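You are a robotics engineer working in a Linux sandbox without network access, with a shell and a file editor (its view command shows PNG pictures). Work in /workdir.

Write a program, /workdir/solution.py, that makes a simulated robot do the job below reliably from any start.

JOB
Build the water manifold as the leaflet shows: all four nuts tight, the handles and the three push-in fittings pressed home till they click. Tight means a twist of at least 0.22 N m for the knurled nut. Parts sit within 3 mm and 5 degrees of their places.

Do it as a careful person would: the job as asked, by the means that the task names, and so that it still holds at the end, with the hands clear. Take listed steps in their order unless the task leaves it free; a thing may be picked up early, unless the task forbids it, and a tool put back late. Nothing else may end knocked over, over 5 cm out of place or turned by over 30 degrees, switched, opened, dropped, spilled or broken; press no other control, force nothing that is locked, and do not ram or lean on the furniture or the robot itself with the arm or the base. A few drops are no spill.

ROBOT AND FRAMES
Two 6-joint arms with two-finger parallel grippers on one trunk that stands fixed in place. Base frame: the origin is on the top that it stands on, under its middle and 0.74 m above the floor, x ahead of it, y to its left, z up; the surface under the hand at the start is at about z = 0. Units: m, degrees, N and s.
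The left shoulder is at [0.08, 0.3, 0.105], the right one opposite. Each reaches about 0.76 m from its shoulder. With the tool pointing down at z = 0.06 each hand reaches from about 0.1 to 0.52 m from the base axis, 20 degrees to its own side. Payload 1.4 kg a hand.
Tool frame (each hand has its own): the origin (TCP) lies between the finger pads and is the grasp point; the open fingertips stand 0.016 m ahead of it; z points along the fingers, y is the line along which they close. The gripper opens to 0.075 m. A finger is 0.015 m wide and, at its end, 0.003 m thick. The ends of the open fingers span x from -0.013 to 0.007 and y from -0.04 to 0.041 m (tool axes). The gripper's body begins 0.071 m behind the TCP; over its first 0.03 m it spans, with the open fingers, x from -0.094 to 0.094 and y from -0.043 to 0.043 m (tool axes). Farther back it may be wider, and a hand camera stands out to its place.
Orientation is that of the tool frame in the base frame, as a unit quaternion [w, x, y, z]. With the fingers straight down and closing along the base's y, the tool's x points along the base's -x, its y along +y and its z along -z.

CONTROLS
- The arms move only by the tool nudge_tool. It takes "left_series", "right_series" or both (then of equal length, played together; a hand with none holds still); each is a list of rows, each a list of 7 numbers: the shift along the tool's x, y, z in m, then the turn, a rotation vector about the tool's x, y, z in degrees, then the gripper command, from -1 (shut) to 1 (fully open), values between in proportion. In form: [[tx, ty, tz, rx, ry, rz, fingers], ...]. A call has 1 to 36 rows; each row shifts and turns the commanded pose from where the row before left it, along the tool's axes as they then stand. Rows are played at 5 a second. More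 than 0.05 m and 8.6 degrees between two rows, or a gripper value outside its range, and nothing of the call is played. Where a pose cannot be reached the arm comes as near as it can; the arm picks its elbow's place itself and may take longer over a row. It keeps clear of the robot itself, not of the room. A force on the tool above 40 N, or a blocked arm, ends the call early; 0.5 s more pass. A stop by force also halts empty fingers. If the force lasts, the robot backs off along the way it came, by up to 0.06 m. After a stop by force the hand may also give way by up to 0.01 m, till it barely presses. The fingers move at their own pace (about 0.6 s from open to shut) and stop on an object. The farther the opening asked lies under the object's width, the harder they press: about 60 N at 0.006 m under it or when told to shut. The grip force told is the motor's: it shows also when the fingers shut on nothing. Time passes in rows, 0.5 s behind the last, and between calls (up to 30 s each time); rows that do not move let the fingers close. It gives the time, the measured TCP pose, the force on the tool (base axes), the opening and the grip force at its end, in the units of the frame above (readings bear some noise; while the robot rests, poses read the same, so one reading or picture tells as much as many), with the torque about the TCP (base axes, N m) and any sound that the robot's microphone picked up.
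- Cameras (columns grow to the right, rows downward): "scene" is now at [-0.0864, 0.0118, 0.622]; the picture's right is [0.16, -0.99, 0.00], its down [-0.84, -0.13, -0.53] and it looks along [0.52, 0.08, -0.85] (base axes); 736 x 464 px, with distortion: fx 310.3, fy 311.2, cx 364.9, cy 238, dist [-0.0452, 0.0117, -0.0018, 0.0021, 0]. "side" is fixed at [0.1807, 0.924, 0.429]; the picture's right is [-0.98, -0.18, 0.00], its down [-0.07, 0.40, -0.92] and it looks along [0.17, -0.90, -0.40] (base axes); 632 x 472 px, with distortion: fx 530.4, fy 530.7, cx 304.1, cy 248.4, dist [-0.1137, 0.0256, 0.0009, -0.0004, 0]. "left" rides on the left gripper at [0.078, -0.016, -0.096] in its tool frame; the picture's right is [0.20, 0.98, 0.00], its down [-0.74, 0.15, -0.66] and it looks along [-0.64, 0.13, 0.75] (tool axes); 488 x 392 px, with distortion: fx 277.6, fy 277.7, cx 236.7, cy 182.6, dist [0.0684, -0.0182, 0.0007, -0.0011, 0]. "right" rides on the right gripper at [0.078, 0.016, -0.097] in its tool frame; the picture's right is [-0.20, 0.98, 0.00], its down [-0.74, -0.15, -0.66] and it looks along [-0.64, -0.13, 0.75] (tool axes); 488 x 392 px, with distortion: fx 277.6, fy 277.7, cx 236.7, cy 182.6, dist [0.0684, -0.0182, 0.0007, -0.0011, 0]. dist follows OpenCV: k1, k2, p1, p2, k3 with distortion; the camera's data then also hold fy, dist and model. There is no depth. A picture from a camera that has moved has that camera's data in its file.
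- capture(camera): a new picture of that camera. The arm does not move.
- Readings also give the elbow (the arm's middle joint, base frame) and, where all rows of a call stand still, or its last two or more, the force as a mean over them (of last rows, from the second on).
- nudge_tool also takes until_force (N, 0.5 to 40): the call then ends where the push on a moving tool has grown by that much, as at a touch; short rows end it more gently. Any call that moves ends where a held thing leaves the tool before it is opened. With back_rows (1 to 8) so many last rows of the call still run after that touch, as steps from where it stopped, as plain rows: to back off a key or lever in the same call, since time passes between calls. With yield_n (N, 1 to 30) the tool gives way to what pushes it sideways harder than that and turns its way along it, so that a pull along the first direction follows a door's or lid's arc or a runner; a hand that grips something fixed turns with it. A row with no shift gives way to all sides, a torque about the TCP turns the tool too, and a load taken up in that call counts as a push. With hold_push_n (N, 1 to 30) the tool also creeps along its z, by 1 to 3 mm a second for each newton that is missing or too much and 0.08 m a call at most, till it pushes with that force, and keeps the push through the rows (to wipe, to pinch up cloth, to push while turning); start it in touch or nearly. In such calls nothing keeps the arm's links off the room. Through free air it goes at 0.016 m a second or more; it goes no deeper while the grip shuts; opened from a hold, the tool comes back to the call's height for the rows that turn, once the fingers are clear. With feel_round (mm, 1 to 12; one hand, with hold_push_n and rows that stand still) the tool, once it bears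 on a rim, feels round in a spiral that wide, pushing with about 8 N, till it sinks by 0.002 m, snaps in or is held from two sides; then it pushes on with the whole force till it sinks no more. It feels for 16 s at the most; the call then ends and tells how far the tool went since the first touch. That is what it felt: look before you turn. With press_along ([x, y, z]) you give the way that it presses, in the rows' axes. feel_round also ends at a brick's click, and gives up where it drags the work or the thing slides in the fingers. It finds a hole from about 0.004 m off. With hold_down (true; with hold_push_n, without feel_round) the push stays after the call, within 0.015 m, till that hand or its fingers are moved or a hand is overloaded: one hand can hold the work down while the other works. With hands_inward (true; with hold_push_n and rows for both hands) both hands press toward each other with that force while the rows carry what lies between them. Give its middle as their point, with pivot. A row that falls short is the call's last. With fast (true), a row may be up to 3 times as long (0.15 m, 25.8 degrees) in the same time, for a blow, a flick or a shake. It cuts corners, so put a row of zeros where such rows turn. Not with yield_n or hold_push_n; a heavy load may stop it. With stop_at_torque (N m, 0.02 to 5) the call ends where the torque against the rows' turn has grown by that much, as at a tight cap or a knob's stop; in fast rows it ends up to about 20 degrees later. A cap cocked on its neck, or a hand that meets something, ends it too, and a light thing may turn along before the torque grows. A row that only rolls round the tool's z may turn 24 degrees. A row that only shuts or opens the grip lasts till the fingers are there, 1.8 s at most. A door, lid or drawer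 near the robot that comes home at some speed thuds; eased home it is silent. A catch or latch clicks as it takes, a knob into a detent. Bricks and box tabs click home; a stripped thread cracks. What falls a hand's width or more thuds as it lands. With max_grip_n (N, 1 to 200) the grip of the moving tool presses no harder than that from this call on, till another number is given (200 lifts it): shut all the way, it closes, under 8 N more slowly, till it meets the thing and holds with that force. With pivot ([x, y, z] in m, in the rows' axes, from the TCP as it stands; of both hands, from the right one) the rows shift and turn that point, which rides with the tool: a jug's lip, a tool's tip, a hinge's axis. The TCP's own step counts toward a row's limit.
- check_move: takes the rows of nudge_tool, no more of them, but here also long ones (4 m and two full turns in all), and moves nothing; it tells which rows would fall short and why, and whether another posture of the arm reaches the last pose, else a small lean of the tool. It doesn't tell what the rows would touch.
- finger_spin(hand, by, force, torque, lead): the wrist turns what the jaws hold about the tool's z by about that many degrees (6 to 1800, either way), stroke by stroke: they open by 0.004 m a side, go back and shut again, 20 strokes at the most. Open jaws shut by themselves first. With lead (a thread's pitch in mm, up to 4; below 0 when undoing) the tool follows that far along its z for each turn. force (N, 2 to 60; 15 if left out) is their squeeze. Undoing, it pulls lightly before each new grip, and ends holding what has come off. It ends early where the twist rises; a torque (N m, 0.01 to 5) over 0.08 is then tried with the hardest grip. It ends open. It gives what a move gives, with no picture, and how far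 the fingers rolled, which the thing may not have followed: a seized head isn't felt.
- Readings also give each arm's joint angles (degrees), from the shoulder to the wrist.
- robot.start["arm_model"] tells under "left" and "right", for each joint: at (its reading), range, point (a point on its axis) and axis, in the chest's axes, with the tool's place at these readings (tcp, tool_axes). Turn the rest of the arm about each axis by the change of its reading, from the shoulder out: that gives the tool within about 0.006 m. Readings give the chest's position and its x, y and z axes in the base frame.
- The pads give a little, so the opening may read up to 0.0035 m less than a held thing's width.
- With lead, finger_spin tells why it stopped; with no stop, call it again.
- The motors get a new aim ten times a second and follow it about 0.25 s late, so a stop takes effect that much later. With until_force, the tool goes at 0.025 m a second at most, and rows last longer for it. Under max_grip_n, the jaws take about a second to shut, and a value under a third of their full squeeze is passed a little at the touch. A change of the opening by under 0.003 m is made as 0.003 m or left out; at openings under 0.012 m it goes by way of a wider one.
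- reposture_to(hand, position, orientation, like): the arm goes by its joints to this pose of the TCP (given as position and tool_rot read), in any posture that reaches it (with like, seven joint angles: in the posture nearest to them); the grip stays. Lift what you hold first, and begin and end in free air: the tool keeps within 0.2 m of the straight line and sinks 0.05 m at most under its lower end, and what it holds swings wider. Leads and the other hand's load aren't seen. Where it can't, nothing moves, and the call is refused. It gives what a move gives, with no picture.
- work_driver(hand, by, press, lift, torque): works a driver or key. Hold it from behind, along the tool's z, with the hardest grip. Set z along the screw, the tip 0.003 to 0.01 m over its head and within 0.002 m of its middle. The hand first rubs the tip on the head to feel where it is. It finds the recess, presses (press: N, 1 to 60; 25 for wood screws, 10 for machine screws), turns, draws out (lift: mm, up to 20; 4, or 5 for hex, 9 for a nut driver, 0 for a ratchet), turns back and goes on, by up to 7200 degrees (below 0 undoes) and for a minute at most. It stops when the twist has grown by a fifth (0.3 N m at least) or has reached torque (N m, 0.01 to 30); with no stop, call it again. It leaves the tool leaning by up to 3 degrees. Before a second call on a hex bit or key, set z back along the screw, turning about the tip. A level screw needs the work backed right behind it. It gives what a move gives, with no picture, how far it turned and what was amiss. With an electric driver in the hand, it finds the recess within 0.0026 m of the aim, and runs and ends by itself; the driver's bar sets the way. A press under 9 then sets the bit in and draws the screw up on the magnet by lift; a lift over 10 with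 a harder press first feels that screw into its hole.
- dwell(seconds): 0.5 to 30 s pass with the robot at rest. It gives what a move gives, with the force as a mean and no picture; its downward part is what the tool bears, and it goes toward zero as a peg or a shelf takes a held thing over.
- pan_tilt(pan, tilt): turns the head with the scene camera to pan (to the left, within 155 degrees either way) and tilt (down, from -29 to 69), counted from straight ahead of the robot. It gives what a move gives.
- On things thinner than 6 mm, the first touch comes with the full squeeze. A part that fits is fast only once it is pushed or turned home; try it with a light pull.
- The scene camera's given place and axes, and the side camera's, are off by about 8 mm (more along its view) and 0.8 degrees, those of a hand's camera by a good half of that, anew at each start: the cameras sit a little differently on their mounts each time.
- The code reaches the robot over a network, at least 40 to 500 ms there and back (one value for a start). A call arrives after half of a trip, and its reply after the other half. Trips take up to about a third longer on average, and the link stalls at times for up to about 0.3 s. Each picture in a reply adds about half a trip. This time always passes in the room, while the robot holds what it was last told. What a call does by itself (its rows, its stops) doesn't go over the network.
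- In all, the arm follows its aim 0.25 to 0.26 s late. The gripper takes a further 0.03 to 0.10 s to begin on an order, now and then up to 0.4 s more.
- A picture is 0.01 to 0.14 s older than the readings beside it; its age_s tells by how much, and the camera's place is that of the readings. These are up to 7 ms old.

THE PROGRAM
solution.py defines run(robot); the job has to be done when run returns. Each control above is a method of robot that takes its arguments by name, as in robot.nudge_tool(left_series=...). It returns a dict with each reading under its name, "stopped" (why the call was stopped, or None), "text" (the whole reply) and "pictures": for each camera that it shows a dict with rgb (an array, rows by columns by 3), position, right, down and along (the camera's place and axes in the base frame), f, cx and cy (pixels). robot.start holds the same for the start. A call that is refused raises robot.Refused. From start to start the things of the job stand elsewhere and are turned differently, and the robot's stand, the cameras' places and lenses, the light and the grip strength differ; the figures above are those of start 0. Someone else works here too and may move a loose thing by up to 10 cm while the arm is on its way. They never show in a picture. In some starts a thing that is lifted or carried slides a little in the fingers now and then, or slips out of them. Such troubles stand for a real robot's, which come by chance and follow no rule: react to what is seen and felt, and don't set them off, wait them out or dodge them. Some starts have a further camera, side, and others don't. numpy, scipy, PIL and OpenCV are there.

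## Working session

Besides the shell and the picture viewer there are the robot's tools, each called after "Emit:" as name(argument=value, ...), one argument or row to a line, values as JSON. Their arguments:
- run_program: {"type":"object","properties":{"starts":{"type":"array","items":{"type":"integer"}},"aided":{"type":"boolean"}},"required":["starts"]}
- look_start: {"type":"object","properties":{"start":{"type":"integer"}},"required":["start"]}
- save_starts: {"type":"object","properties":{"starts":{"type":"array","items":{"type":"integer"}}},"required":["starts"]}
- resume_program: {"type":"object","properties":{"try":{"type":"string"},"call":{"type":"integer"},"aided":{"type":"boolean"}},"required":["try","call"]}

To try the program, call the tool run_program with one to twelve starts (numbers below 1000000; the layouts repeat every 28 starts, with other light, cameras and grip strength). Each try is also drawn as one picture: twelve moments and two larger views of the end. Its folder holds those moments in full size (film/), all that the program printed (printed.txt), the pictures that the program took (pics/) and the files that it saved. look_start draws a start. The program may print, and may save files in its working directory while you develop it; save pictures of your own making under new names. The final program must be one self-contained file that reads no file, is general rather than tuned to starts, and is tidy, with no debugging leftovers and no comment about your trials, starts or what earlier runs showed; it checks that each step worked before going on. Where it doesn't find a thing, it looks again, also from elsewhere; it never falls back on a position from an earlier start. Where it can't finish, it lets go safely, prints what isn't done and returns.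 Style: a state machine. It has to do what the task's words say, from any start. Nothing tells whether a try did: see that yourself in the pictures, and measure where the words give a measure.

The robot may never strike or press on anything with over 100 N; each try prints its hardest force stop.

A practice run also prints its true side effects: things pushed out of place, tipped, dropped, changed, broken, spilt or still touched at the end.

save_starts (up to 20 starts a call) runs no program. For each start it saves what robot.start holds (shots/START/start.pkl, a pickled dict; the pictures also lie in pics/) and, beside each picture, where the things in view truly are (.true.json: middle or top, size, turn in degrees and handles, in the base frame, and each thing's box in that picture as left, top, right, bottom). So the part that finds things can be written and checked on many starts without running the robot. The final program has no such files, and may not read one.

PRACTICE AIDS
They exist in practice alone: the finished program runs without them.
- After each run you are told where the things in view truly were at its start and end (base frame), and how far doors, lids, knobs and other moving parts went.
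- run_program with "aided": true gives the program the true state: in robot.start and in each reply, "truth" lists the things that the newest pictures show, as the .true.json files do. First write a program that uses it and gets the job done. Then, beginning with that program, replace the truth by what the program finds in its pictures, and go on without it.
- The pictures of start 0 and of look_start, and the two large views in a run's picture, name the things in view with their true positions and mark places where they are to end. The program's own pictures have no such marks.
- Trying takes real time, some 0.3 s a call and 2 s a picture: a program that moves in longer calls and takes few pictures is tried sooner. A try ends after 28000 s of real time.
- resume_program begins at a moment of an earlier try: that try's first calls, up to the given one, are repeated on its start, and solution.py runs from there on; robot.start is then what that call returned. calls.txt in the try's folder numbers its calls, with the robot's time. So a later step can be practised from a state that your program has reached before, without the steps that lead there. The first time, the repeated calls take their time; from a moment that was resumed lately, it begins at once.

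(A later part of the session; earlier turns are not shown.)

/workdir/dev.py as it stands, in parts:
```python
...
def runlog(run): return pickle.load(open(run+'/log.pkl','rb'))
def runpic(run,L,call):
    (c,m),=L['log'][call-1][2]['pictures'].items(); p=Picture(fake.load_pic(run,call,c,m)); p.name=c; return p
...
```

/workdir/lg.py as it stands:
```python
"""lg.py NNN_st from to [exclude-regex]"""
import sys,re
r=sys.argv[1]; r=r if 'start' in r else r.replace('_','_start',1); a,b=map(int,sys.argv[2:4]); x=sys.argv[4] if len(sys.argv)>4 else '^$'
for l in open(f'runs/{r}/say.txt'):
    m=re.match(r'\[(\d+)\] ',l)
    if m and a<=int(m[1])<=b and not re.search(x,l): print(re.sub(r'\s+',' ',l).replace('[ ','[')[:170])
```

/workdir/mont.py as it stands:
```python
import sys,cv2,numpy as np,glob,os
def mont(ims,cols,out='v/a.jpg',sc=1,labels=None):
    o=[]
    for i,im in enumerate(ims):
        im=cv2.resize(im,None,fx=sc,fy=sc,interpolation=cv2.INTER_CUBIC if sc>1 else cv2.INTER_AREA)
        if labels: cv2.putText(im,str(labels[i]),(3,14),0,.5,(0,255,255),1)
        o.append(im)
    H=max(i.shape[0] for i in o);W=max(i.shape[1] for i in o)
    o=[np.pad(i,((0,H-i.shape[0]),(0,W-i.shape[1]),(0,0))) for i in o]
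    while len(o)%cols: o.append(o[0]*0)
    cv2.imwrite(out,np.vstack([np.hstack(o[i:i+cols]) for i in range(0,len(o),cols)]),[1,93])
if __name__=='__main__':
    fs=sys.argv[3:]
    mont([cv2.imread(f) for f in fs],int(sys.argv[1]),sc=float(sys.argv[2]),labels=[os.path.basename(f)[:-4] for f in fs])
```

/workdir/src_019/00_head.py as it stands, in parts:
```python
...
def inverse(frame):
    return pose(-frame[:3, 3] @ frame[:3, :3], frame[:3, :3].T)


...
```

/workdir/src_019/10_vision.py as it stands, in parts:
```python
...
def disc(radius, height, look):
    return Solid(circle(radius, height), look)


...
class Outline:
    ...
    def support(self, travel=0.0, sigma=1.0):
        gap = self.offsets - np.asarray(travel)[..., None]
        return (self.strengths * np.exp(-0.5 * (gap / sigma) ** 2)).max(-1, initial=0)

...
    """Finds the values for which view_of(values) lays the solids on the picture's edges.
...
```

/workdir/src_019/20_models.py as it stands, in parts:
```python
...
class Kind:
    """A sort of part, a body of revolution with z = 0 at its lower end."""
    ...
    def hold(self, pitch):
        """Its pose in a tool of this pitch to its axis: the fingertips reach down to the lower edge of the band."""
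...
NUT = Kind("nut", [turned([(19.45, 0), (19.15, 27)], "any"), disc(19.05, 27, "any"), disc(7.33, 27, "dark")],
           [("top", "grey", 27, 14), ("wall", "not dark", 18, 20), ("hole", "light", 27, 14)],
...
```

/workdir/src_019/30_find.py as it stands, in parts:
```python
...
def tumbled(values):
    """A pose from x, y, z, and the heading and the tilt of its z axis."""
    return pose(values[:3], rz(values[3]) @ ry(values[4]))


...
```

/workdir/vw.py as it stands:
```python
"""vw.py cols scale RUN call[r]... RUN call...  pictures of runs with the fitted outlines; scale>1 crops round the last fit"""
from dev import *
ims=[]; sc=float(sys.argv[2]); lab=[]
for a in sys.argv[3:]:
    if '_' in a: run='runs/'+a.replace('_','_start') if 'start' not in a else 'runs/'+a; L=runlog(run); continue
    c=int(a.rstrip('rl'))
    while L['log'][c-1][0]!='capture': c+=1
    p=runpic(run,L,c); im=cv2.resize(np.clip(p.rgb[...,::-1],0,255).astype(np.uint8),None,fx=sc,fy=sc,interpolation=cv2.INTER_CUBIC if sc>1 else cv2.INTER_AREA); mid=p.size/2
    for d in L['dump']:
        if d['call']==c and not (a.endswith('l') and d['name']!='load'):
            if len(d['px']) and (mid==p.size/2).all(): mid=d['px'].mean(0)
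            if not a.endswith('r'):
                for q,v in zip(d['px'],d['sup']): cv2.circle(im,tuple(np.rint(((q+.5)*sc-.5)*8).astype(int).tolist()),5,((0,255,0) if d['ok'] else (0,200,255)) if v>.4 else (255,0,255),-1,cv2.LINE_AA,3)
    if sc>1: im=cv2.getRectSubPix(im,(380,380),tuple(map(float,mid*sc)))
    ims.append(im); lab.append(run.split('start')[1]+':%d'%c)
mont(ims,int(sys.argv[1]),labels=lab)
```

View /workdir/v/a.jpg

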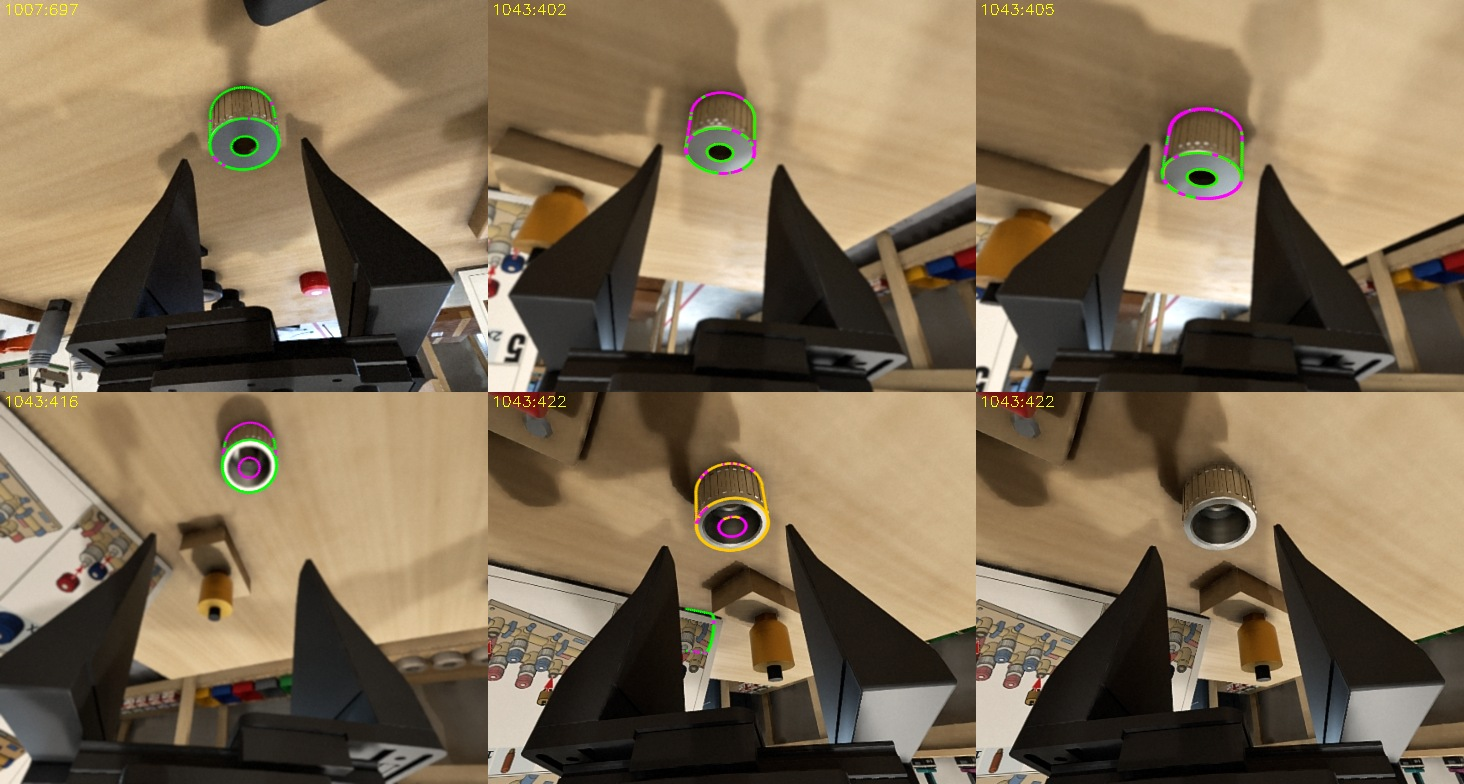

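```bash
cd /workdir && cat src/10_vision.py
```

```text
# ---------------------------------------------------------------------------- pictures

BENCH_COLOUR = np.array([0.16, -0.28, 5.0])


def log_colour(rgb):
    """Red against green, blue against green, and lightness, all as logarithms."""
    logs = np.log(np.maximum(rgb, 0) + 6)
    return logs[..., 0] - logs[..., 1], logs[..., 2] - logs[..., 1], logs.mean(-1)


def balanced(rgb):
    """The picture with its colour cast and brightness taken out, judged by the wooden bench."""
    colours = np.stack(log_colour(rgb[::4, ::4].astype(float)), -1).reshape(-1, 3)
    bench = BENCH_COLOUR
    for width in (0.15, 0.1, 0.07, 0.05, 0.05):
        weight = np.exp(-0.5 * (norm(colours[:, :2] - bench[:2], axis=1) / width) ** 2) * ramp(colours[:, 2], 3.6, 4.2)
        weight *= ramp(colours[:, 0] - colours[:, 1], 0.12, 0.22)
        bench = (weight @ colours + 20 * BENCH_COLOUR) / (weight.sum() + 20)
    a, b, light = BENCH_COLOUR - bench
    return (rgb * np.exp(light + np.array([a, 0, b]) - (a + b) / 3)).astype(np.float32)


def likeness(look, rgb):
    """How well colours pass for a material, from 0 to 1."""
    if look.startswith("not "):
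        return 1 - likeness(look[4:], rgb)
    a, b, light = log_colour(rgb)
    if look == "light":
        return light / 6
    if look == "red":
        return ramp(np.minimum(a, a + b), 0.25, 0.7)
    if look == "blue":
        return ramp(b - a, 0.2, 0.65)
    if look == "brass":
        return ramp(-b, 0.45, 0.85) * ramp(a, 0.9, 0.7)
    if look == "copper":
        return ramp(a, 0.55, 0.8) * ramp(-b, 0.35, 0.8)
    if look == "grey":
        return ramp(a - b, 0.4, 0.22) * ramp(b - a, 0.5, 0.3)
    if look == "wood":
        return ramp(a - b, 0.24, 0.36) * ramp(a - b, 1.0, 0.7) * ramp(np.abs(a + b + 0.1), 0.3, 0.18)
    return ramp(light, 4.3, 3.6)    # dark


def contrast(look, inside, outside):
    """How well two colours pass for the inside and the outside of a material's outline."""
    if look == "any":
        return np.ones(inside.shape[:-1])
    if look.startswith("not "):
        return contrast(look[4:], outside, inside)
    if look == "dark":
        return ramp(log_colour(outside)[2] - log_colour(inside)[2], 0.03, 0.3)
    return ramp(likeness(look, inside) - likeness(look, outside), 0.1, 0.55)


class Picture:
    """A picture with its camera's lens and pose, and a mask of what is hidden in it."""

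    def __init__(self, data):
        self.rgb = balanced(np.asarray(data["rgb"]))
        self.size = np.array(self.rgb.shape[1::-1])
        self.focal = np.array([data["f"], data.get("fy", data["f"])], float)
        self.centre = np.array([data["cx"], data["cy"]], float)
        self.dist = np.array(data.get("dist", np.zeros(5)), float)
        u, _, v = np.linalg.svd(np.array([data["right"], data["down"], data["along"]], float).T)
        self.given = pose(1000 * np.array(data["position"], float), u @ v)
        self.camera = self.given
        self.hidden = np.zeros(self.rgb.shape[:2], np.uint8)

    def project(self, points):
        """Pixels of points that are given in the camera's frame."""
        plane = points[..., :2] / np.maximum(points[..., 2:], 1.0)
        x, y = plane[..., 0], plane[..., 1]
        k1, k2, p1, p2, k3 = self.dist
        r = np.minimum(x * x + y * y, 3.0)
        gain = 1 + r * (k1 + r * (k2 + r * k3)) + 2 * np.clip(p1 * y + p2 * x, -0.02, 0.02)
        return np.stack([x * gain + p2 * r, y * gain + p1 * r], -1) * self.focal + self.centre

    def pixels(self, points):
        return self.project(carry(inverse(self.camera), points))

    def shows(self, pixels, border=2):
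        inside = ((pixels >= border) & (pixels <= self.size - 1 - border)).all(-1)
        at = np.clip(np.rint(pixels), 0, self.size - 1).astype(int)
        return inside & (self.hidden[at[..., 1], at[..., 0]] == 0)

    def hide(self, solids, rim=2):
        """Leaves what the solids cover out of all further searching."""
        for solid in solids:
            hull = cv2.convexHull(np.rint(self.pixels(solid.points)).clip(-5000, 5000).astype(np.int32))
            cv2.fillConvexPoly(self.hidden, hull, 1)
            cv2.polylines(self.hidden, [hull], True, 1, 2 * rim)

    def colours(self, pixels):
        flat = pixels.reshape(-1, 2).astype(np.float32)
        padded = np.pad(flat, ((0, -len(flat) % 512 + 512), (0, 0))).reshape(-1, 512, 2)
        found = cv2.remap(self.rgb, padded, None, cv2.INTER_LINEAR, borderMode=cv2.BORDER_REPLICATE)
        return found.reshape(-1, 3)[:len(flat)].reshape(*pixels.shape[:-1], 3)


# ---------------------------------------------------------------------------- outline fitting

class Solid:
    """A convex piece of a model. With a look its outline is sought; with planes it hides others."""
    PLANES = 14

    def __init__(self, points, look=None, coarse=None, planes=None):
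        self.points, self.look, self.planes = np.asarray(points, float), look, planes
        if coarse is not None:
            planes = ConvexHull(coarse).equations
            planes = planes[np.unique(planes.round(4) + 0.0, axis=0, return_index=True)[1]]
            self.planes = np.resize(planes + [0, 0, 0, 0.3], (self.PLANES, 4))

    def at(self, frame):
        planes = None if self.planes is None else self.planes @ inverse(frame)
        return type(self)(carry(frame, self.points), self.look, planes=planes)

    def unsought(self):
        return Solid(self.points, planes=self.planes)

    @staticmethod
    def sides(flat):
        ring = cv2.convexHull(flat.astype(np.float32), returnPoints=False)[:, 0]
        return ring, np.roll(ring, -1)


class Ridge(Solid):
    """An open line of edges, listed clockwise round what it bounds as the camera sees it."""

    @staticmethod
    def sides(flat):
        return np.arange(len(flat) - 1), np.arange(1, len(flat))


def circle(radius, height, count=40):
    around = np.arange(count) * 2 * np.pi / count
    return np.c_[radius * np.cos(around), radius * np.sin(around), np.full(count, float(height))]


def disc(radius, height, look):
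    return Solid(circle(radius, height), look)


def turned(profile, look=None):
    """A convex body of revolution about z, from pairs of radius and height."""
    radius = max(r for r, _ in profile)
    wide = [z for r, z in profile if r > 0.92 * radius]
    coarse = np.r_[circle(radius, min(wide), 12), circle(radius, max(wide), 12)]
    return Solid(np.concatenate([circle(r, z) for r, z in profile]), look, coarse)


def rod(radius, low, high, look=None):
    return turned([(radius, low), (radius, high)], look)


def placed(solids, frame):
    return [solid.at(frame) for solid in solids]


def covered(points, eye, solids):
    """Which points the solids hide from the eye."""
    planes = np.array([solid.planes for solid in solids if solid.planes is not None], np.float32)
    if not len(planes) or not len(points):
        return np.zeros(len(points), bool)
    at_eye = planes[..., :3] @ eye.astype(np.float32) + planes[..., 3]
    slope = np.einsum("nk,spk->nsp", (points - eye).astype(np.float32), planes[..., :3], optimize=True)
    crossing = -at_eye / np.where(slope == 0, np.float32(1e-9), slope)
    enter = np.where(slope < 0, crossing, 0).max(-1)
    leave = np.where(slope >= 0, crossing, 1).min(-1)
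    return (np.maximum(enter, 0) < np.minimum(leave, 1)).any(-1)


def gaps(points, solids):
    """How far each point is from the nearest solid, at the least."""
    planes = np.array([solid.planes for solid in solids if solid.planes is not None], np.float32).reshape(-1, 4)
    beyond = planes[:, :3] @ points.T.astype(np.float32) + planes[:, 3:]
    return beyond.reshape(-1, Solid.PLANES, len(points)).max(1).min(0, initial=1e3)


class Outline:
    """Points along the visible outlines of solids, and the picture's edges near them."""
    STEP = 0.5
    CANDIDATES = 4

    def __init__(self, picture, solids, view, spacing=3.0):
        """The view takes the solids' frame into the camera's."""
        self.picture = picture
        self.looks = [solid.look for solid in solids]
        parts = [(np.zeros((0, 3)), np.zeros((0, 2)), np.zeros(0, int))]
        for number, solid in enumerate(solids):
            traced = self.trace(solid, view, spacing) if solid.look else None
            if traced:
                parts.append((*traced, np.full(len(traced[0]), number)))
        points, normals, owners = (np.concatenate(column) for column in zip(*parts))
        pixels = picture.project(carry(view, points))
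        keep = picture.shows(pixels, 3)
        keep[keep] = ~covered(points[keep], inverse(view)[:3, 3], solids)
        self.visible = keep.sum() / max(len(keep), 1)
        self.points, self.normals, self.owners, self.pixels = points[keep], normals[keep], owners[keep], pixels[keep]
        self.offsets = self.strengths = np.zeros((len(self.points), self.CANDIDATES))

    def trace(self, solid, view, spacing):
        seen = carry(view, solid.points)
        if seen[:, 2].min() < 15:
            return None
        flat = seen[:, :2] / seen[:, 2:] * self.picture.focal
        if (flat.min(0) > 0.6 * self.picture.size).any() or (flat.max(0) < -0.6 * self.picture.size).any():
            return None
        ring, following = solid.sides(flat)
        lengths = norm(flat[following] - flat[ring], axis=1) + 1e-9
        ends = np.cumsum(lengths)
        count = int(np.clip(ends[-1] / spacing, 12, 160))
        along = (np.arange(count) + 0.5) * ends[-1] / count
        side = np.searchsorted(ends, along)
        way = solid.points[following[side]] - solid.points[ring[side]]
        points = solid.points[following[side]] - way * ((ends[side] - along) / lengths[side])[:, None]
        step = 0.05 * way / (norm(way, axis=1, keepdims=True) + 1e-9)
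        tangent = self.picture.project(carry(view, points + step)) - self.picture.project(carry(view, points - step))
        tangent /= norm(tangent, axis=1, keepdims=True) + 1e-12
        return points, np.c_[tangent[:, 1], -tangent[:, 0]]

    def search(self, reach):
        """Lists for each point the best edges of the right look within reach (pixels) across the outline."""
        if not len(self.points):
            return self
        across = np.arange(-reach - 2.5, reach + 2.51, self.STEP)
        tangents = self.normals[:, ::-1] * [1, -1]
        line = self.pixels[:, None] + across[:, None] * self.normals[:, None]
        profile = sum(self.picture.colours(line + k * tangents[:, None]) for k in (-1, 0, 1)) / 3
        slope = norm(profile[:, 5:-3] - profile[:, 3:-5], axis=-1)
        before, peak, after = slope[:, :-2], slope[:, 1:-1], slope[:, 2:]
        inside, outside = profile[:, 1:-9], profile[:, 9:-1]
        strength = ramp(peak / (20 + 0.5 * (inside + outside).mean(-1)), 0.03, 0.2)
        strength *= (peak > before) & (peak >= after) & self.picture.shows(line[:, 5:-5])
        looks = np.array(self.looks, object)[self.owners]
        for look in set(looks):
            rows = looks == look
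            strength[rows] *= np.max([contrast(one, inside[rows], outside[rows]) for one in look.split("|")], 0)
        offsets = across[5:-5] + self.STEP * np.clip(
            0.5 * (after - before) / np.maximum(2 * peak - before - after, 1e-6), -0.5, 0.5)
        best = np.argsort(-strength * (1 - 0.6 * np.abs(offsets) / (reach + 1)), axis=1)[:, :self.CANDIDATES]
        self.offsets, self.strengths = np.take_along_axis(offsets, best, 1), np.take_along_axis(strength, best, 1)
        return self

    def travel(self, view):
        """How far each point moves across the outline under another view."""
        return ((self.picture.project(carry(view, self.points)) - self.pixels) * self.normals).sum(1)

    def match(self, travel, sigma):
        """For each point the way to its edge, and how much that counts."""
        gap = self.offsets - travel[:, None]
        weight = self.strengths * np.exp(-0.5 * (gap / sigma) ** 2)
        total = weight.sum(1)
        return (weight * gap).sum(1) / (total + 1e-9), weight.max(1, initial=0) ** 2 / (total + 0.1)

    def support(self, travel=0.0, sigma=1.0):
        gap = self.offsets - np.asarray(travel)[..., None]
        return (self.strengths * np.exp(-0.5 * (gap / sigma) ** 2)).max(-1, initial=0)

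    def best_shift(self, reach):
        """The shift of the whole outline in the picture that puts the most of it on edges."""
        line = np.arange(-reach, reach + 0.1, 1.5)
        shifts = np.stack(np.meshgrid(line, line), -1).reshape(-1, 2)
        shifts = shifts[norm(shifts, axis=1) <= reach]
        score = self.support(shifts @ self.normals.T, 2.0).sum(1)
        return shifts[np.argmax(score * (1 - 0.15 * (norm(shifts, axis=1) / reach) ** 2))]


@dataclass
class Fit:
    values: np.ndarray
    covariance: np.ndarray
    outline: Outline
    support: np.ndarray     # for each point of the outline, how well it lies on an edge
    accepted: bool = False

    @property
    def count(self):
        return self.support.sum()

    @property
    def share(self):
        return self.count / max(len(self.support), 1)

    def merit(self, mark):
        """The share of the outline that shows, weighed by how well a telling one of the solids does."""
        marked = self.support[self.outline.owners == mark]
        return self.share * (0.2 + marked.mean() if len(marked) > 5 else 1)


def first_guesses(prior, distance):
    """Starting points for fitting a pose, spread over the turns or the depth where these are too uncertain."""
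    spreads, axes = np.linalg.eigh(prior[3:, 3:])
    steps = (prior[:, 3:] @ axes / np.sqrt(spreads))[:, spreads > 1.5 ** 2]
    if not steps.size and prior[2, 2] > (0.02 * distance) ** 2:
        return [prior[:, 2] / np.sqrt(prior[2, 2]) * count for count in (0, -1, 1, -2, 2, -3, 3)]
    return [steps @ counts for counts in itertools.product((0, -1.4, 1.4), repeat=steps.shape[1])]


def fit_outline(picture, solids, view_of, prior, reach=0, start=None, spacing=3.0):
    """Finds the values for which view_of(values) lays the solids on the picture's edges.

    The prior is the covariance of the values about zero; reach is how many pixels off they may be.
    """
    belief = np.linalg.inv(prior)
    values = np.zeros(len(prior)) if start is None else np.array(start, float)
    information = np.zeros_like(belief)
    stages = [(reach, None)] * bool(reach) + [(7, (3.0, 2.2, 1.6, 1.2)), (3, (1.2, 0.9, 0.7, 0.7))]
    for span, sigmas in stages:
        outline = Outline(picture, solids, view_of(values), spacing if sigmas else 1.5 * spacing).search(span)
        if len(outline.points) < 6:
            return Fit(values, prior, outline, np.zeros(len(outline.points)))
        slopes = np.stack([outline.travel(view_of(values + 0.01 * unit)) for unit in np.eye(len(values))], 1) / 0.01
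        if sigmas is None:
            wanted = outline.normals @ outline.best_shift(reach)
            weight = 4.0 / len(wanted)
            values = values + np.linalg.solve(weight * slopes.T @ slopes + belief, weight * slopes.T @ wanted)
            continue
        for sigma in sigmas:
            gap, weight = outline.match(outline.travel(view_of(values)), sigma)
            weight = weight / (sigma / 0.7) ** 2
            information = slopes.T @ (slopes * weight[:, None])
            values = values + np.linalg.solve(information + belief, slopes.T @ (weight * gap) - belief @ values)
    support = outline.support(outline.travel(view_of(values)))
    return Fit(values, np.linalg.inv(information + belief), outline, support)
```

```bash
cd /workdir && sed -n 1,145p src/20_models.py; cat src/50_belief.py
```

```text
# ---------------------------------------------------------------------------- what the things look like

DECK = 18.0
ROW, SEAT, SOCKET = 45.0, 40.0, 112.0
PIPE_Z, SEAT_Z, SOCKET_Z = DECK + 21.3, DECK + 62.6, DECK + 55.0
COLLETS = {"vent": (ROW, SOCKET, 11.4, 6.75),       # x, y, outer and inner radius
           "gauge": (ROW, -SOCKET, 9.85, 5.2),
           "arrester": (-ROW, -SOCKET, 12.85, 8.3)}


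def block(low, high, look=None):
    corners = np.array(list(itertools.product(*zip(low, high))), float)
    return Solid(corners, look, corners)


def board_solids():
    """The bare manifold: x runs from the cold to the hot pipe, z = 0 is the bench."""
    solids = [block([-100, -160, 0], [100, 160, DECK])]
    for side, colour, label in ((1, "red", 11.05), (-1, "blue", -78.95)):
        x = side * ROW
        pipe = pose([x, 0, PIPE_Z], rx(-90))
        solids.append(rod(12.3, -137, 137, "brass").at(pipe))
        solids.append(Solid([[label + a, SOCKET + b, DECK] for a in (-7.9, 7.9) for b in (-19.85, 19.85)], colour))
        for end in (-1, 1):
            solids.append(rod(14.1, end * 136.2, end * 155.7, colour).at(pipe))
            solids.append(block([x - 16.3, end * 78 - 4.9, DECK], [x + 16.3, end * 78 + 4.9, DECK + 35], colour))
            solids += placed([rod(7.5, 0, 27.5), rod(7.5, 27.5, 48, colour)],
                             pose([x, end * SEAT, DECK + 15.5], ry(90 * side)))
            solids += placed([rod(17.5, DECK + 6, DECK + 48), rod(14.3, DECK + 48, SEAT_Z),
                              disc(11.6, SEAT_Z, "dark"), disc(14.3, SEAT_Z, "any")], pose([x, end * SEAT, 0]))
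    for x, y, outer, inner in COLLETS.values():
        solids += placed([rod(outer + 3, DECK + 6, SOCKET_Z - 5), disc(outer, SOCKET_Z, "grey"),
                          disc(inner, SOCKET_Z - 0.7, "not grey")], pose([x, y, 0]))
    return solids


BOARD = board_solids()
HOLDER = [rod(42, 0, 23)]
STEM_Z = SEAT_Z + 42


@dataclass(eq=False)
class Kind:
    """A sort of part, a body of revolution with z = 0 at its lower end."""
    name: str
    solids: list
    cues: list          # what a search looks for: where, look, height, radius
    radius: float
    height: float
    width: float        # where it is gripped,
    band: tuple         # and between which heights
    entry: float        # height of its lower end where it meets its guide on the board,
    home: float         # where it is home,
    rest: float = 0.0   # and where it waits in a holder
    lean: float = 90.0  # the tilt of its axis when it lies on its side; 0 if it is not sought so
    spare: tuple = ()   # further widths, bands and bites for where it is hard to get at
    bite: float = 11.0  # how far steeply pitched fingers reach past its axis
    mark: int = -1      # which of its solids, if any, tells it from other things of its size

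    @property
    def clicks(self):
        return bool(self.rest) or self.name.endswith("handle")

    @property
    def clearance(self):
        """How far the fingers have to rise from their grip to be clear of it."""
        return max(self.height - self.band[0] + 12, 32)

    def grips(self):
        """The kind with each of its widths and bands."""
        return [self] + [replace(self, width=width, band=band, bite=bite) for width, band, bite in self.spare]

    def over(self, tool, share):
        """The tool drawn back from its grip by a share of the clearance; straight up where there is a holder."""
        way = UP if self.rest else tool[:3, 2] / min(tool[2, 2], -0.6)
        return shifted(tool, way * share * self.clearance)

    def way_in(self, frame, hold):
        return [self.over(frame @ inverse(hold), share) for share in (1, 0, 0.4)]

    def balls(self):
        points = np.concatenate([solid.points[::5] for solid in self.solids if solid.planes is not None])
        return np.c_[points, np.zeros(len(points))]

    def resting(self, place, axes):
        """Its pose when it is turned so and touches the level of the place."""
        return pose(place - UP * (self.balls()[:, :3] @ axes[2]).min(), axes)

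    def hold(self, pitch):
        """Its pose in a tool of this pitch to its axis: the fingertips reach down to the lower edge of the band."""
        axes, (low, high) = facing(0, pitch), self.band
        tips = np.array([[5, 0, 16], [7, 0, 13], [-7, 0, 15], [-22, 0, -3]])
        height = low - (tips @ axes[2]).min()
        depth = (height - axes[2, 0] - (low + high) / 2) / max(-axes[2, 2], 0.5)
        middle = axes @ [-1, 0, np.clip(depth, 5, 13) if abs(pitch) < 38 else 16 - self.bite]
        return inverse(pose([-middle[0], 0, height], axes))


def handle(colour):
    return Kind(colour + " handle",
                [turned([(18.45, 0), (19.05, 18.5), (16.1, 22)], colour + "|dark"),
                 disc(6.95, 22.6, "not dark|not " + colour)],
                [("top", colour, 21, 13), ("top", "not " + colour, 22, 2)], 19, 22, 38, (3, 18),
                STEM_Z, STEM_Z - 12.5, spare=((38, (9, 18), 6),))


CARTRIDGE = Kind("cartridge",
                 [rod(10.6, 0.4, 26, "brass"), rod(13.7, 26, 29, "brass"), rod(6.9, 29, 52.4, "any"),
                  turned([(5.4, 52.4), (5.4, 63.6), (4.15, 66)], "any"), disc(4.15, 66, "any")],
                 [("wall", "brass", 8, 11), ("wall", "brass", 18, 11), ("top", "not brass", 60, 2)],
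                 14, 66, 14, (32, 52), SEAT_Z, STEM_Z - 66, lean=83, spare=((21.2, (-5, 25), 11),))
RING = Kind("ring", [rod(13.53, 1, 9, "any"), disc(13.53, 9, "not dark"), disc(7.3, 9, "dark")],
            [("top", "grey", 9, 10.5), ("hole", "light", 9, 10.5)],
            13.5, 9, 27, (1.2, 9), STEM_Z, SEAT_Z + 3.5, lean=0, mark=2)
NUT = Kind("nut", [turned([(19.45, 0), (19.15, 27)], "any"), disc(19.05, 27, "any"), disc(7.33, 27, "dark")],
           [("top", "grey", 27, 14), ("wall", "not dark", 18, 20), ("hole", "light", 27, 14)],
           20, 27, 40, (6, 27), STEM_Z, SEAT_Z - 0.3, mark=2)
NUT_TIGHT_Z = SEAT_Z - 7.5
RED, BLUE = handle("red"), handle("blue")
GAUGE = Kind("gauge", [rod(5, 0, 35), rod(25, 35, 54.7, "dark"), disc(23.6, 54.7, "not dark")],
             [("top", "grey", 55, 16), ("top", "not dark", 55, 16), ("wall", "dark", 45, 25)],
             25, 55, 50, (35.5, 55), SOCKET_Z + 1, SOCKET_Z - 19, 3.5, lean=0)
VENT = Kind("vent",
            [rod(6.6, 0, 30), rod(17, 30.4, 62, "any"), disc(17, 62, "any"), rod(5.9, 62, 72, "dark|not brass")],
            [("wall", "brass", 38, 17), ("wall", "brass", 52, 17), ("wall", "dark", 66, 6)],
            17, 72, 34, (36, 62), SOCKET_Z + 1, SOCKET_Z - 18, 2.5)
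ARRESTER = Kind("arrester", [rod(8, 0, 30), turned([(13.8, 31), (13.8, 101), (9, 108)], "any"), disc(9, 108, "any")],
                [("wall", "copper", z, 14) for z in (42, 70, 96)],
                14, 108, 28, (45, 75), SOCKET_Z + 3, SOCKET_Z - 17, 7)
KINDS = (ARRESTER, GAUGE, VENT, CARTRIDGE, RED, BLUE, RING, NUT)

LEAFLET_WIDTH, LEAFLET_LENGTH, LEAFLET_LEAN = 424.0, 303.0, 30.0


def leaflet_solids():
    """The card on its stand: its foot lies along y and it leans toward +x."""
    face = carry(pose(axes=ry(LEAFLET_LEAN)),
                 [[0, end * LEAFLET_WIDTH / 2, z] for end in (-1, 1) for z in (0, LEAFLET_LENGTH)])
    stand = np.r_[face, face * [1.6, 1, 0]]
    return [Solid(face, "any"), Solid(stand, coarse=stand)]


LEAFLET = leaflet_solids()


# ---------------------------------------------------------------------------- estimation

class Belief:
    """A Kalman filter over named blocks: the errors of arms and cameras, and the places of things."""

    def __init__(self):
        self.mean, self.covariance = np.zeros(0), np.zeros((0, 0))
        self.blocks, self.used = {}, set()

    def __getitem__(self, name):
        self.used.add(name)
        return self.mean[self.blocks[name]]

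    def put(self, name, spread, mean=0.0):
        if name not in self.blocks:
            self.blocks[name] = len(self.mean) + np.arange(len(spread))
            self.mean, self.covariance = np.pad(self.mean, (0, len(spread))), np.pad(self.covariance, (0, len(spread)))
        self.fade(name, spread, 0.0)
        self.mean[self.blocks[name]] = mean

    def fade(self, name, spread, kept):
        """Keeps only a share of what is known about a block that wanders round zero."""
        block = self.blocks[name]
        self.mean[block] *= kept
        self.covariance[block] *= kept
        self.covariance[:, block] *= kept
        self.loosen(name, np.sqrt(1 - kept * kept) * np.asarray(spread))

    def loosen(self, name, spread):
        block = self.blocks[name]
        self.covariance[block, block] += np.square(spread)

    def slopes(self, pose_of):
        """A pose that follows from the belief, and how each of the belief's numbers nudges it."""
        self.used = set()
        frame, slopes = pose_of(), np.zeros((6, len(self.mean)))
        for index in np.concatenate([self.blocks[name] for name in self.used]):
            self.mean[index] += 0.01
            slopes[:, index] = difference(pose_of(), frame) / 0.01
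            self.mean[index] -= 0.01
        return frame, slopes

    def sight(self, picture, solids, view_of, slack, least, reach=40, mark=-1):
        """Seeks the solids where they are expected, and learns from it if enough of their outline shows.

        The slack is the error that a single sighting keeps, however sharp the picture.
        """
        view, slopes = self.slopes(view_of)
        cross = self.covariance @ slopes.T
        prior = slopes @ cross + np.diag(np.square(slack))
        distance = norm(view[:3, 3])
        spread = picture.focal[0] * np.sqrt(np.linalg.eigvalsh(prior[:3, :3])[-1]) / distance
        fits = [fit_outline(picture, solids, lambda v: nudged(view, v), prior, int(np.clip(3 * spread, 6, reach)),
                            start, spacing=2.0) for start in first_guesses(prior, distance)]
        fit = max(fits, key=lambda one: one.merit(mark))
        fit.accepted = fit.merit(mark) > least and fit.count > (10 if fit.outline.visible > 0.1 else 40)
        self.trace = (picture, solids, nudged(view, fit.values), fit, float(fit.values @ np.linalg.solve(prior, fit.values)))  #D
        if fit.accepted:
            gain = cross @ np.linalg.inv(prior)
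            self.mean += gain @ fit.values
            self.covariance += gain @ (fit.covariance - prior) @ gain.T
            self.covariance = (self.covariance + self.covariance.T) / 2
        return fit
```

```bash
cd /workdir
for f in runs/01[14-9]_start*/say.txt; do awk -v f=$f '/STATE/{s=$3" "$4" "$5" "$6} /TROUBLE stopped.*left the tool|TROUBLE the fingers/{print f, s, $1}' $f; done | sed 's/runs.//; s/.say.txt//' | cut -c1-100; echo; grep -h "found" runs/01[4-9]_start*/say.txt | awk '{v=$NF; if (v=="]") v=$(NF-1); if (v+0>45) print}' | head; python3 lg.py 019_1025 108 235 'board|travel|wide|see [^l]|locate|shaken|calibrate|choose|survey|recover' | cut -c1-165 | head -64
```

```text
011_start12 grasp right cartridge (hot [34]
011_start13 grasp right cartridge (cold [32]
011_start13 grasp right cartridge (cold [73]
011_start13 grasp right cartridge (hot [87]
011_start13 grasp right cartridge (hot [101]
011_start13 grasp right cartridge (cold [115]
011_start13 grasp right cartridge (cold [129]
011_start13 grasp right cartridge (hot [143]
011_start13 grasp right cartridge (cold [157]
011_start13 grasp right cartridge (hot [225]
011_start13 grasp right cartridge (hot [238]
011_start13 grasp right cartridge (hot [251]
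011_start13 grasp right cartridge (hot [265]
011_start13 grasp right cartridge (hot [279]
011_start19 carry left cartridge (cold [58]
011_start8 grasp left cartridge (hot [113]
014_start14 carry left cartridge (cold [108]
014_start41 carry right cartridge (hot [59]
014_start47 grasp right nut (hot [235]
014_start47 grasp right nut (hot [248]
016_start30 align right cartridge (hot [66]
016_start30 set_down right cartridge (hot [101]
017_start1010 grasp right cartridge (hot [107]
017_start1010 carry right nut (cold [236]
018_start1021 carry right nut (cold [239]
018_start1021 carry left nut (cold [417]
018_start1022 grasp left nut (cold [236]
019_start1043 grasp left nut (cold [316]
019_start1043 carry left nut (hot [409]

[545]   found red handle [ 502.8 -347.3   15.1  -50.9  102.4]
[114]   found cartridge [475.7  22.7   9.   98.6  84. ]
[723]   found blue handle [103.9  29.2  16.   36.   93.2]
[758]   found blue handle [109.3  27.1  15.1 107.6  93.3]
[782]   found blue handle [109.7  27.3  15.  108.5  91.3]
[806]   found blue handle [109.7  27.7  15.5 107.   92.7]
[825]   found blue handle [110.   27.2  14.9 108.8  92.3]
[844]   found blue handle [110.2  27.2  14.5 107.1  91.3]
[868]   found blue handle [110.2  27.6  15.3 108.8  90.8]
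[886]   found blue handle [110.1  27.7  15.4 108.2  91.8]
[108] gripped low [400.9 215. 0. ] tilt [-0. 0.1] lag [0.2 0.1 0.5 -0.1 -0.1 0.1] F [-1.0, 0.3, 0.5] T [-0.02, -0.03, 0.07] open 12.90 56.50 
[109] STATE carry left cartridge (cold pipe, right) t 325.90 
[112] see load NO 0.18 n29 vis0.52 m4 [-2.5 -1.7 -1.4 1.1 -1.7 -1.5] 
[112] carried [0.5 -0. 1.3 0. 0.1 0.1] 
[112] STATE align left cartridge (cold pipe, right) t 338.90 
[114] see load NO 0.22 n37 vis0.53 m8 [-1.7 -2.8 -3.8 3.8 -0.3 -0.1] 
[114] TROUBLE the cartridge does not show in the fingers 
[119] lag 0.60 [-0. -1.2 -10.6 -1.1 -0.6 -0.1] 
[121] STATE carry left cartridge (cold pipe, right) t 368.90 
[125] see load NO 0.18 n31 vis0.53 m5 [-2.7 -1.5 -2.4 2.3 -1.9 -1.7] 
[125] carried [0.5 -0. 1.3 0. 0.1 0.1] 
[125] STATE align left cartridge (cold pipe, right) t 391.60 
[126] lag 0.05 [3. -3.5 17.6 -2.9 -2. 0.3] 
[126] TROUBLE something holds the left hand up 
[134] STATE carry left cartridge (cold pipe, right) t 422.00 
[138] see load NO 0.18 n30 vis0.54 m4 [1.9 -1.5 -2.7 3.1 1.7 1.6] 
[138] carried [0.5 -0. 1.3 0. 0.1 0.1] 
[138] STATE align left cartridge (cold pipe, right) t 444.90 
[140] see load NO 0.23 n41 vis0.55 m7 [2.8 -2.4 -4. 4.1 2.6 2.5] 
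[140] align [-0.2 0.3] hold [0.5 -0. 1.3 0. 0.1 0.1] 
[142] see load NO 0.19 n33 vis0.54 m4 [2.9 -1. -2. 2.2 2.2 2. ] 
[142] align [0. 0.3] hold [0.5 -0. 1.3 0. 0.1 0.1] 
[142] STATE insert left cartridge (cold pipe, right) t 452.90 
[143] down 73 low [266.7 -135.8 83.3] tilt [-0.5 1. ] lag [0.5 0.9 10.5 -1. -0.4 -0.1] F [1.3, -3.1, 4.9] T [0.13, 0.03, -0.05] open 9.60 56.00 
[158] TROUBLE the part does not go down 
[164] lag 0.60 [-0.9 -0. -10.5 -1.2 -0.1 0.1] 
[166] STATE carry left cartridge (cold pipe, right) t 527.70 
[170] see load NO 0.18 n29 vis0.52 m3 [-2.5 -1.2 -0.6 0.3 -1.7 -1.5] 
[170] carried [0.5 -0. 1.3 0. 0.1 0.1] 
[170] STATE align left cartridge (cold pipe, right) t 550.70 
[172] see load NO 0.19 n33 vis0.54 m4 [2.9 -1. -2.2 2.5 2.4 2.2] 
[172] align [0.9 -1.4] hold [0.5 -0. 1.3 0. 0.1 0.1] 
[174] see load NO 0.19 n33 vis0.55 m5 [3.4 -1.7 -3.2 4.1 2.6 2.4] 
[174] align [0.6 -0.2] hold [0.5 -0. 1.3 0. 0.1 0.1] 
[174] STATE insert left cartridge (cold pipe, right) t 558.60 
[175] down 73 low [265.4 -136.7 83.3] tilt [-0.5 1. ] lag [-0.8 0.2 10.6 -1. -0.5 0. ] F [-2.3, 6.3, 0.4] T [-0.1, 0.05, 0.04] open 9.60 56.40 
[190] TROUBLE the part does not go down 
[198] STATE carry left cartridge (cold pipe, right) t 634.00 
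[202] see load ok 0.68 n149 vis0.73 m1 [0.1 -1.3 2.7 -0.1 0.1 0.1] 
[202] carried [11.1 -0.1 24.8 -0.1 0.5 0.1] 
[202] STATE align left cartridge (cold pipe, right) t 656.80 
[202] TROUBLE a pose is out of reach 
[209] STATE carry left cartridge (cold pipe, right) t 682.10 
[209] STATE set_down left cartridge (cold pipe, right) t 682.10 
[210] see load ok 0.72 n159 vis0.74 m0 [-0. -0.1 0.5 0.1 -0. -0. ] 
[214] see load ok 0.77 n171 vis0.74 m0 [0. -0. 0.2 0.1 -0. -0. ] 
[216] set down low [174.5 178. 1.2] tilt [-0.5 -0.1] lag [0. -0.1 8.6 0.1 -0.5 -0.2] F [0.5, 1.2, 8.8] T [0.1, 0.12, -0.05] open 9.60 55.70 
[220] table [[2.3]] 
[220] errand 2.26 right 15 [174.3 177.9 0. ] cartridge (cold pipe, right) None 
[220] STATE approach right cartridge (cold pipe, right) t 715.70 
[227] STATE grasp right cartridge (cold pipe, right) t 755.80 
[231] grasp err [0.7 -0.3 0.3 -0. 0.3 0.1] 
[232] gripped low [173.1 179.5 -0.2] tilt [0. -0.] lag [-0.1 0.2 -0. 0. -0.1 0.1] F [0.3, -0.9, -0.5] T [0.0, 0.02, 0.02] open 12.90 56.10 
[233] STATE carry right cartridge (cold pipe, right) t 769.60 
```

```bash
cd /workdir && python3 lg.py 019_1025 112 112 | cut -c1-100 | head -14; python3 vw.py 3 1 019_1025 112l 172l 202l; grep -l "found.*9[0-9]\.[0-9]\]\|found cartridge.*84" runs/01[4-9]_start*/say.txt; grep -h "carried" runs/01[6-9]_start*/say.txt | tr -d '[]' | awk '{if ($3*$3+$5*$5>16 || $7*$7>30) print}' | wc -l;  grep -h "carried" runs/01[6-9]_start*/say.txt | wc -l; for f in runs/01[7-9]_start*/say.txt; do tr -d '[]' < $f | awk -v f=$f '/STATE/{s=$5} /carried/{if ($3*$3+$5*$5>16 || $7*$7>30) print substr(f,6,13), s, $0}'; done
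```

```text
[112] wide 0 0 0.15 [0.3 -0.2 1.4 0.7 1.4 -0. ] 
[112] wide 0 -14 0.13 [2.4 0. -0.8 0.1 -5.9 -0. ] 
[112] wide 0 14 0.18 [-1.2 -0.1 -0.3 0.7 11.5 0.1] 
[112] wide -7 0 0.17 [3.6 0. 5.9 0.1 2.3 -0. ] 
[112] wide -7 -14 0.19 [2. 0.2 6.4 -0.4 -16.6 0. ] 
[112] wide -7 14 0.26 [3. -0.5 8.1 0.8 18.9 0.1] 
[112] wide -14 0 0.43 [9.5 -0. 18.1 0.4 1.8 -0. ] 
[112] wide -14 -14 0.14 [1.9 -0.3 14.8 0.7 -9. -0.1] 
[112] wide -14 14 0.29 [8.7 -0.2 13.5 0. 13.8 0. ] 
[112] wide 7 0 0.15 [-5.6 0.2 -9.3 -0.5 1.1 0. ] 
[112] wide 7 -14 0.07 [-3.5 0.1 -11.7 0.2 -11.9 -0. ] 
[112] wide 7 14 0.20 [-8.2 -0.2 -9.1 -0. 18.7 -0. ] 
[112] see load NO 0.18 n29 vis0.52 m4 [-2.5 -1.7 -1.4 1.1 -1.7 -1.5] 
[112] carried [0.5 -0. 1.3 0. 0.1 0.1] 
runs/014_start11/say.txt
runs/014_start14/say.txt
runs/014_start35/say.txt
runs/014_start41/say.txt
runs/014_start47/say.txt
runs/016_start25/say.txt
runs/016_start30/say.txt
runs/017_start1011/say.txt
runs/018_start1012/say.txt
runs/019_start1027/say.txt
15
662
017_start1000 ring 162   carried -0.3 -0.6  4.   0.9 -2.1  0. 
017_start1000 vent 673   carried  3.5  0.4  4.2 -0.1  0.4 -0.1
017_start1000 arrester 725   carried  4.8 -0.3  9.8 -0.2  0.8 -0.1
017_start1007 nut 351   carried  0.3  1.1 -0.1  1.   6.4  0.1
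017_start1007 nut 372   carried 0.1 1.  0.2 1.2 8.3 0.1
017_start1007 nut 391   carried  0.2  1.   0.   0.7 11.5  0.1
017_start1008 ring 208   carried  3.2 -0.  -2.3 -0.7 -6.  -0. 
017_start1010 nut 331   carried  0.5 -0.1  5.4 -0.5 -1.5 -0.1
018_start1013 nut 382   carried  0.5  0.2  4.  -0.1 -2.  -0. 
018_start1015 nut 251   carried  0.8 -0.2  0.4  0.2 -6.1 -0. 
018_start1015 vent 771   carried  8.2  0.5 21.7 -0.  -0.5  0.1
019_start1023 cartridge 69   carried  4.4 -0.2  2.2  0.3 -1.2  0.1
019_start1025 cartridge 202   carried 11.1 -0.1 24.8 -0.1  0.5  0.1
019_start1025 vent 804   carried  4.4  0.4 13.6 -0.1 -0.4  0. 
019_start1031 nut 452   carried -2.3  0.2  3.4 -0.9  0.6  0.1
```

View /workdir/v/a.jpg

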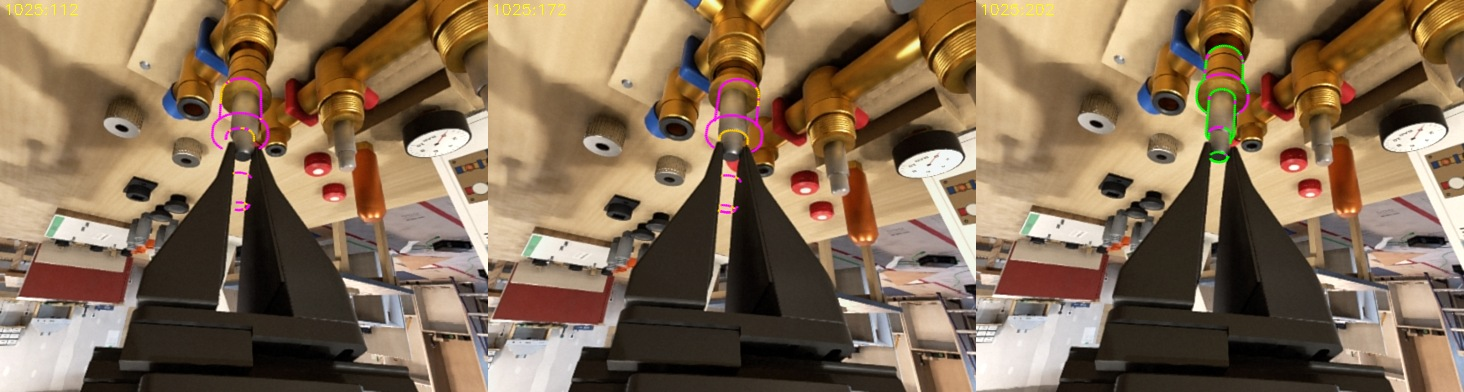

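```bash
cd /workdir && (python3 snap.py 019_1043 414 416 422 & python3 snap.py 019_1025 112 114 & wait) 2>&1 | tail -3; cat e5.py; cat build.sh; ls snaps | tr '\n' ' '
```

```text
019_1025 end of log
019_1043 diverged at 238: nudge_tool vs logged capture

class Drops(Job):
    PATIENCE = 9
    def __init__(self, robot):
        super().__init__(robot)
        self.rng = rng = np.random.default_rng(int(1e6 * abs(robot.start['pictures']['scene']['position'][0])))
        self.todo = [CARTRIDGE, CARTRIDGE, CARTRIDGE, (NUT, RED, BLUE, RING)[rng.integers(4)], (VENT, GAUGE, ARRESTER)[rng.integers(3)]]
        self.dropped = []
    def choose(self):
        cell = self.cell
        for kind in (RING, NUT, RED, BLUE, VENT, GAUGE, ARRESTER):
            if kind not in self.todo and (kind not in self.dropped or (not kind.rest and cell.missing(kind) <= 0 and not any(p.fallen for p in cell.loose(kind)))):
                for slot in cell.slots:
                    if slot.kind is kind and not self.arm.load: slot.done = True
        return super().choose()
    def give_up(self):
        say('GIVING UP ON', self.slot)
        for slot in self.cell.slots:
            if slot.kind is self.slot.kind: slot.done = True; slot.troubles = 0
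        self.todo = [k for k in self.todo if k is not self.slot.kind]
        if self.arm.load: return super().give_up()
        self.recover()
        return self.choose
    def carry(self):
        cell, arm, rng = self.cell, self.arm, self.rng
        if self.todo and arm.load.kind is self.todo[0] and self.errand.stopover is None and not self.slot.troubles > 0.9:
            self.dropped.append(self.todo.pop(0))
            a = arm.tool()[:3, 3]; b = cell.above(self.slot, 0)
            for _ in range(50):
                p = (a + rng.uniform(0.05, 0.55) * (b - a)) * [1, 1, 0] + UP * rng.uniform(45, 100)
                t = pose(p, rz(arm.heading(p) + rng.uniform(-90, 90)) @ ry(rng.choice([-20, 25]))) @ inverse(arm.hold())
                q = arm.solve(t, 3)
                if q is not None and arm.room(q, cell.obstacles(), 60, arm.load) > 15: break
            cell.go(arm, t); arm.set_jaws(arm.opening + 20); arm.set_jaws(0) if 0 else None
            arm.follow([arm.aim] * 5); arm.set_jaws(0)
            arm.check_load()
        return super().carry()
    def comb(self):
        state = super().comb()
        for t in LOG[-1][2].get('truth') or []:
            if t.get('tilt', 0) > 5: say('     truth', t['name'], t.get('centre'), t['yaw'], t['tilt'])
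        return state

def run(robot):
    Drops(robot).run()
#!/bin/bash
# build.sh            -> debug build of src/*.py ; build.sh exp.py -> with experiment ; build.sh final -> stripped
cd /workdir
if [ "$1" = final ]; then cat src/*.py | grep -v '#D$' > solution.py; else cat src/*.py "$@" debug_tail.py > solution.py; fi
python3 -c "import solution"
014_10_778.pkl 014_15_325.pkl 014_15_98.pkl 014_30_600.pkl 014_41_592.pkl 014_47_227.pkl 014_54_645.pkl 017_1007_259.pkl 019_1025_112.pkl 019_1025_114.pkl 
```

```bash
cd /workdir && diff -rq src src_019; grep -n "DUMP\|dump" debug_tail.py | cut -c1-260; cat > bore0.py <<'EOF'
from dev import *
run='runs/019_start1043'; L=runlog(run)
for c in (416,422):
    d=[d for d in L['dump'] if d['call']==c and d['name']=='nut'][0]; p=runpic(run,L,c); p.camera=d['cam']; view=inverse(p.camera)
    for look in ('dark','any'):
      out=[]
      for r in (14,14.5,15,15.5,16,16.5):
        sol=NUT.solids+[disc(19.3,0,'any'),disc(r,0,look)]; g=np.array([341,143,27,0,180.])
        f=fit_outline(p,sol,lambda v:view@tumbled(g+v),np.diag([6,6,2,.1,.1])**2,reach=25,spacing=2)
        out.append('%.1f:%.2f/%.2f'%(r,f.share,f.support[f.outline.owners==4].mean()))
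      print(c,look,*out,'vis %.2f'%f.outline.visible,f.values)
EOF
python3 bore0.py
```

```text
5:LOG=[]; DUMP=[]; OVER={}
11:    DUMP.append(dict(call=len(LOG),name=name,view=view,share=fit.share,ok=fit.accepted,px=pic.project(carry(view,o.points)).astype(np.float32),sup=o.support(o.travel(view)).astype(np.float16)))
29:        _pk.dump(dict(log=LOG,dump=DUMP,start={k:v for k,v in robot.start.items() if k!='pictures'}),open('log.pkl','wb'))Traceback (most recent call last):
  File "/workdir/bore0.py", line 4, in <module>
    d=[d for d in L['dump'] if d['call']==c and d['name']=='nut'][0]; p=runpic(run,L,c); p.camera=d['cam']; view=inverse(p.camera)
                                                                                                  ~^^^^^^^
KeyError: 'cam'
```

```bash
cd /workdir && sed -i "s/p.camera=d\['cam'\]/p.camera=pose([340.3,143.4,0])@inverse(d['view'])/" bore0.py && python3 bore0.py
```

```text
416 dark 14.0:0.60/0.21 14.5:0.67/0.57 15.0:0.75/0.90 15.5:0.76/0.94 16.0:0.70/0.68 16.5:0.61/0.29 vis 0.81 [-0.348  1.207 -1.684 -0.     0.004]
416 any 14.0:0.60/0.22 14.5:0.68/0.58 15.0:0.75/0.90 15.5:0.77/0.95 16.0:0.71/0.71 16.5:0.61/0.30 vis 0.81 [-0.345  1.234 -1.737 -0.001  0.006]
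422 dark 14.0:0.76/0.57 14.5:0.78/0.67 15.0:0.80/0.75 15.5:0.80/0.74 16.0:0.79/0.80 16.5:0.73/0.55 vis 0.81 [ 0.024  0.916 -1.086 -0.001  0.007]
422 any 14.0:0.77/0.61 14.5:0.78/0.67 15.0:0.80/0.74 15.5:0.81/0.79 16.0:0.80/0.86 16.5:0.75/0.59 vis 0.81 [-0.218  0.692 -0.856 -0.     0.004]
```

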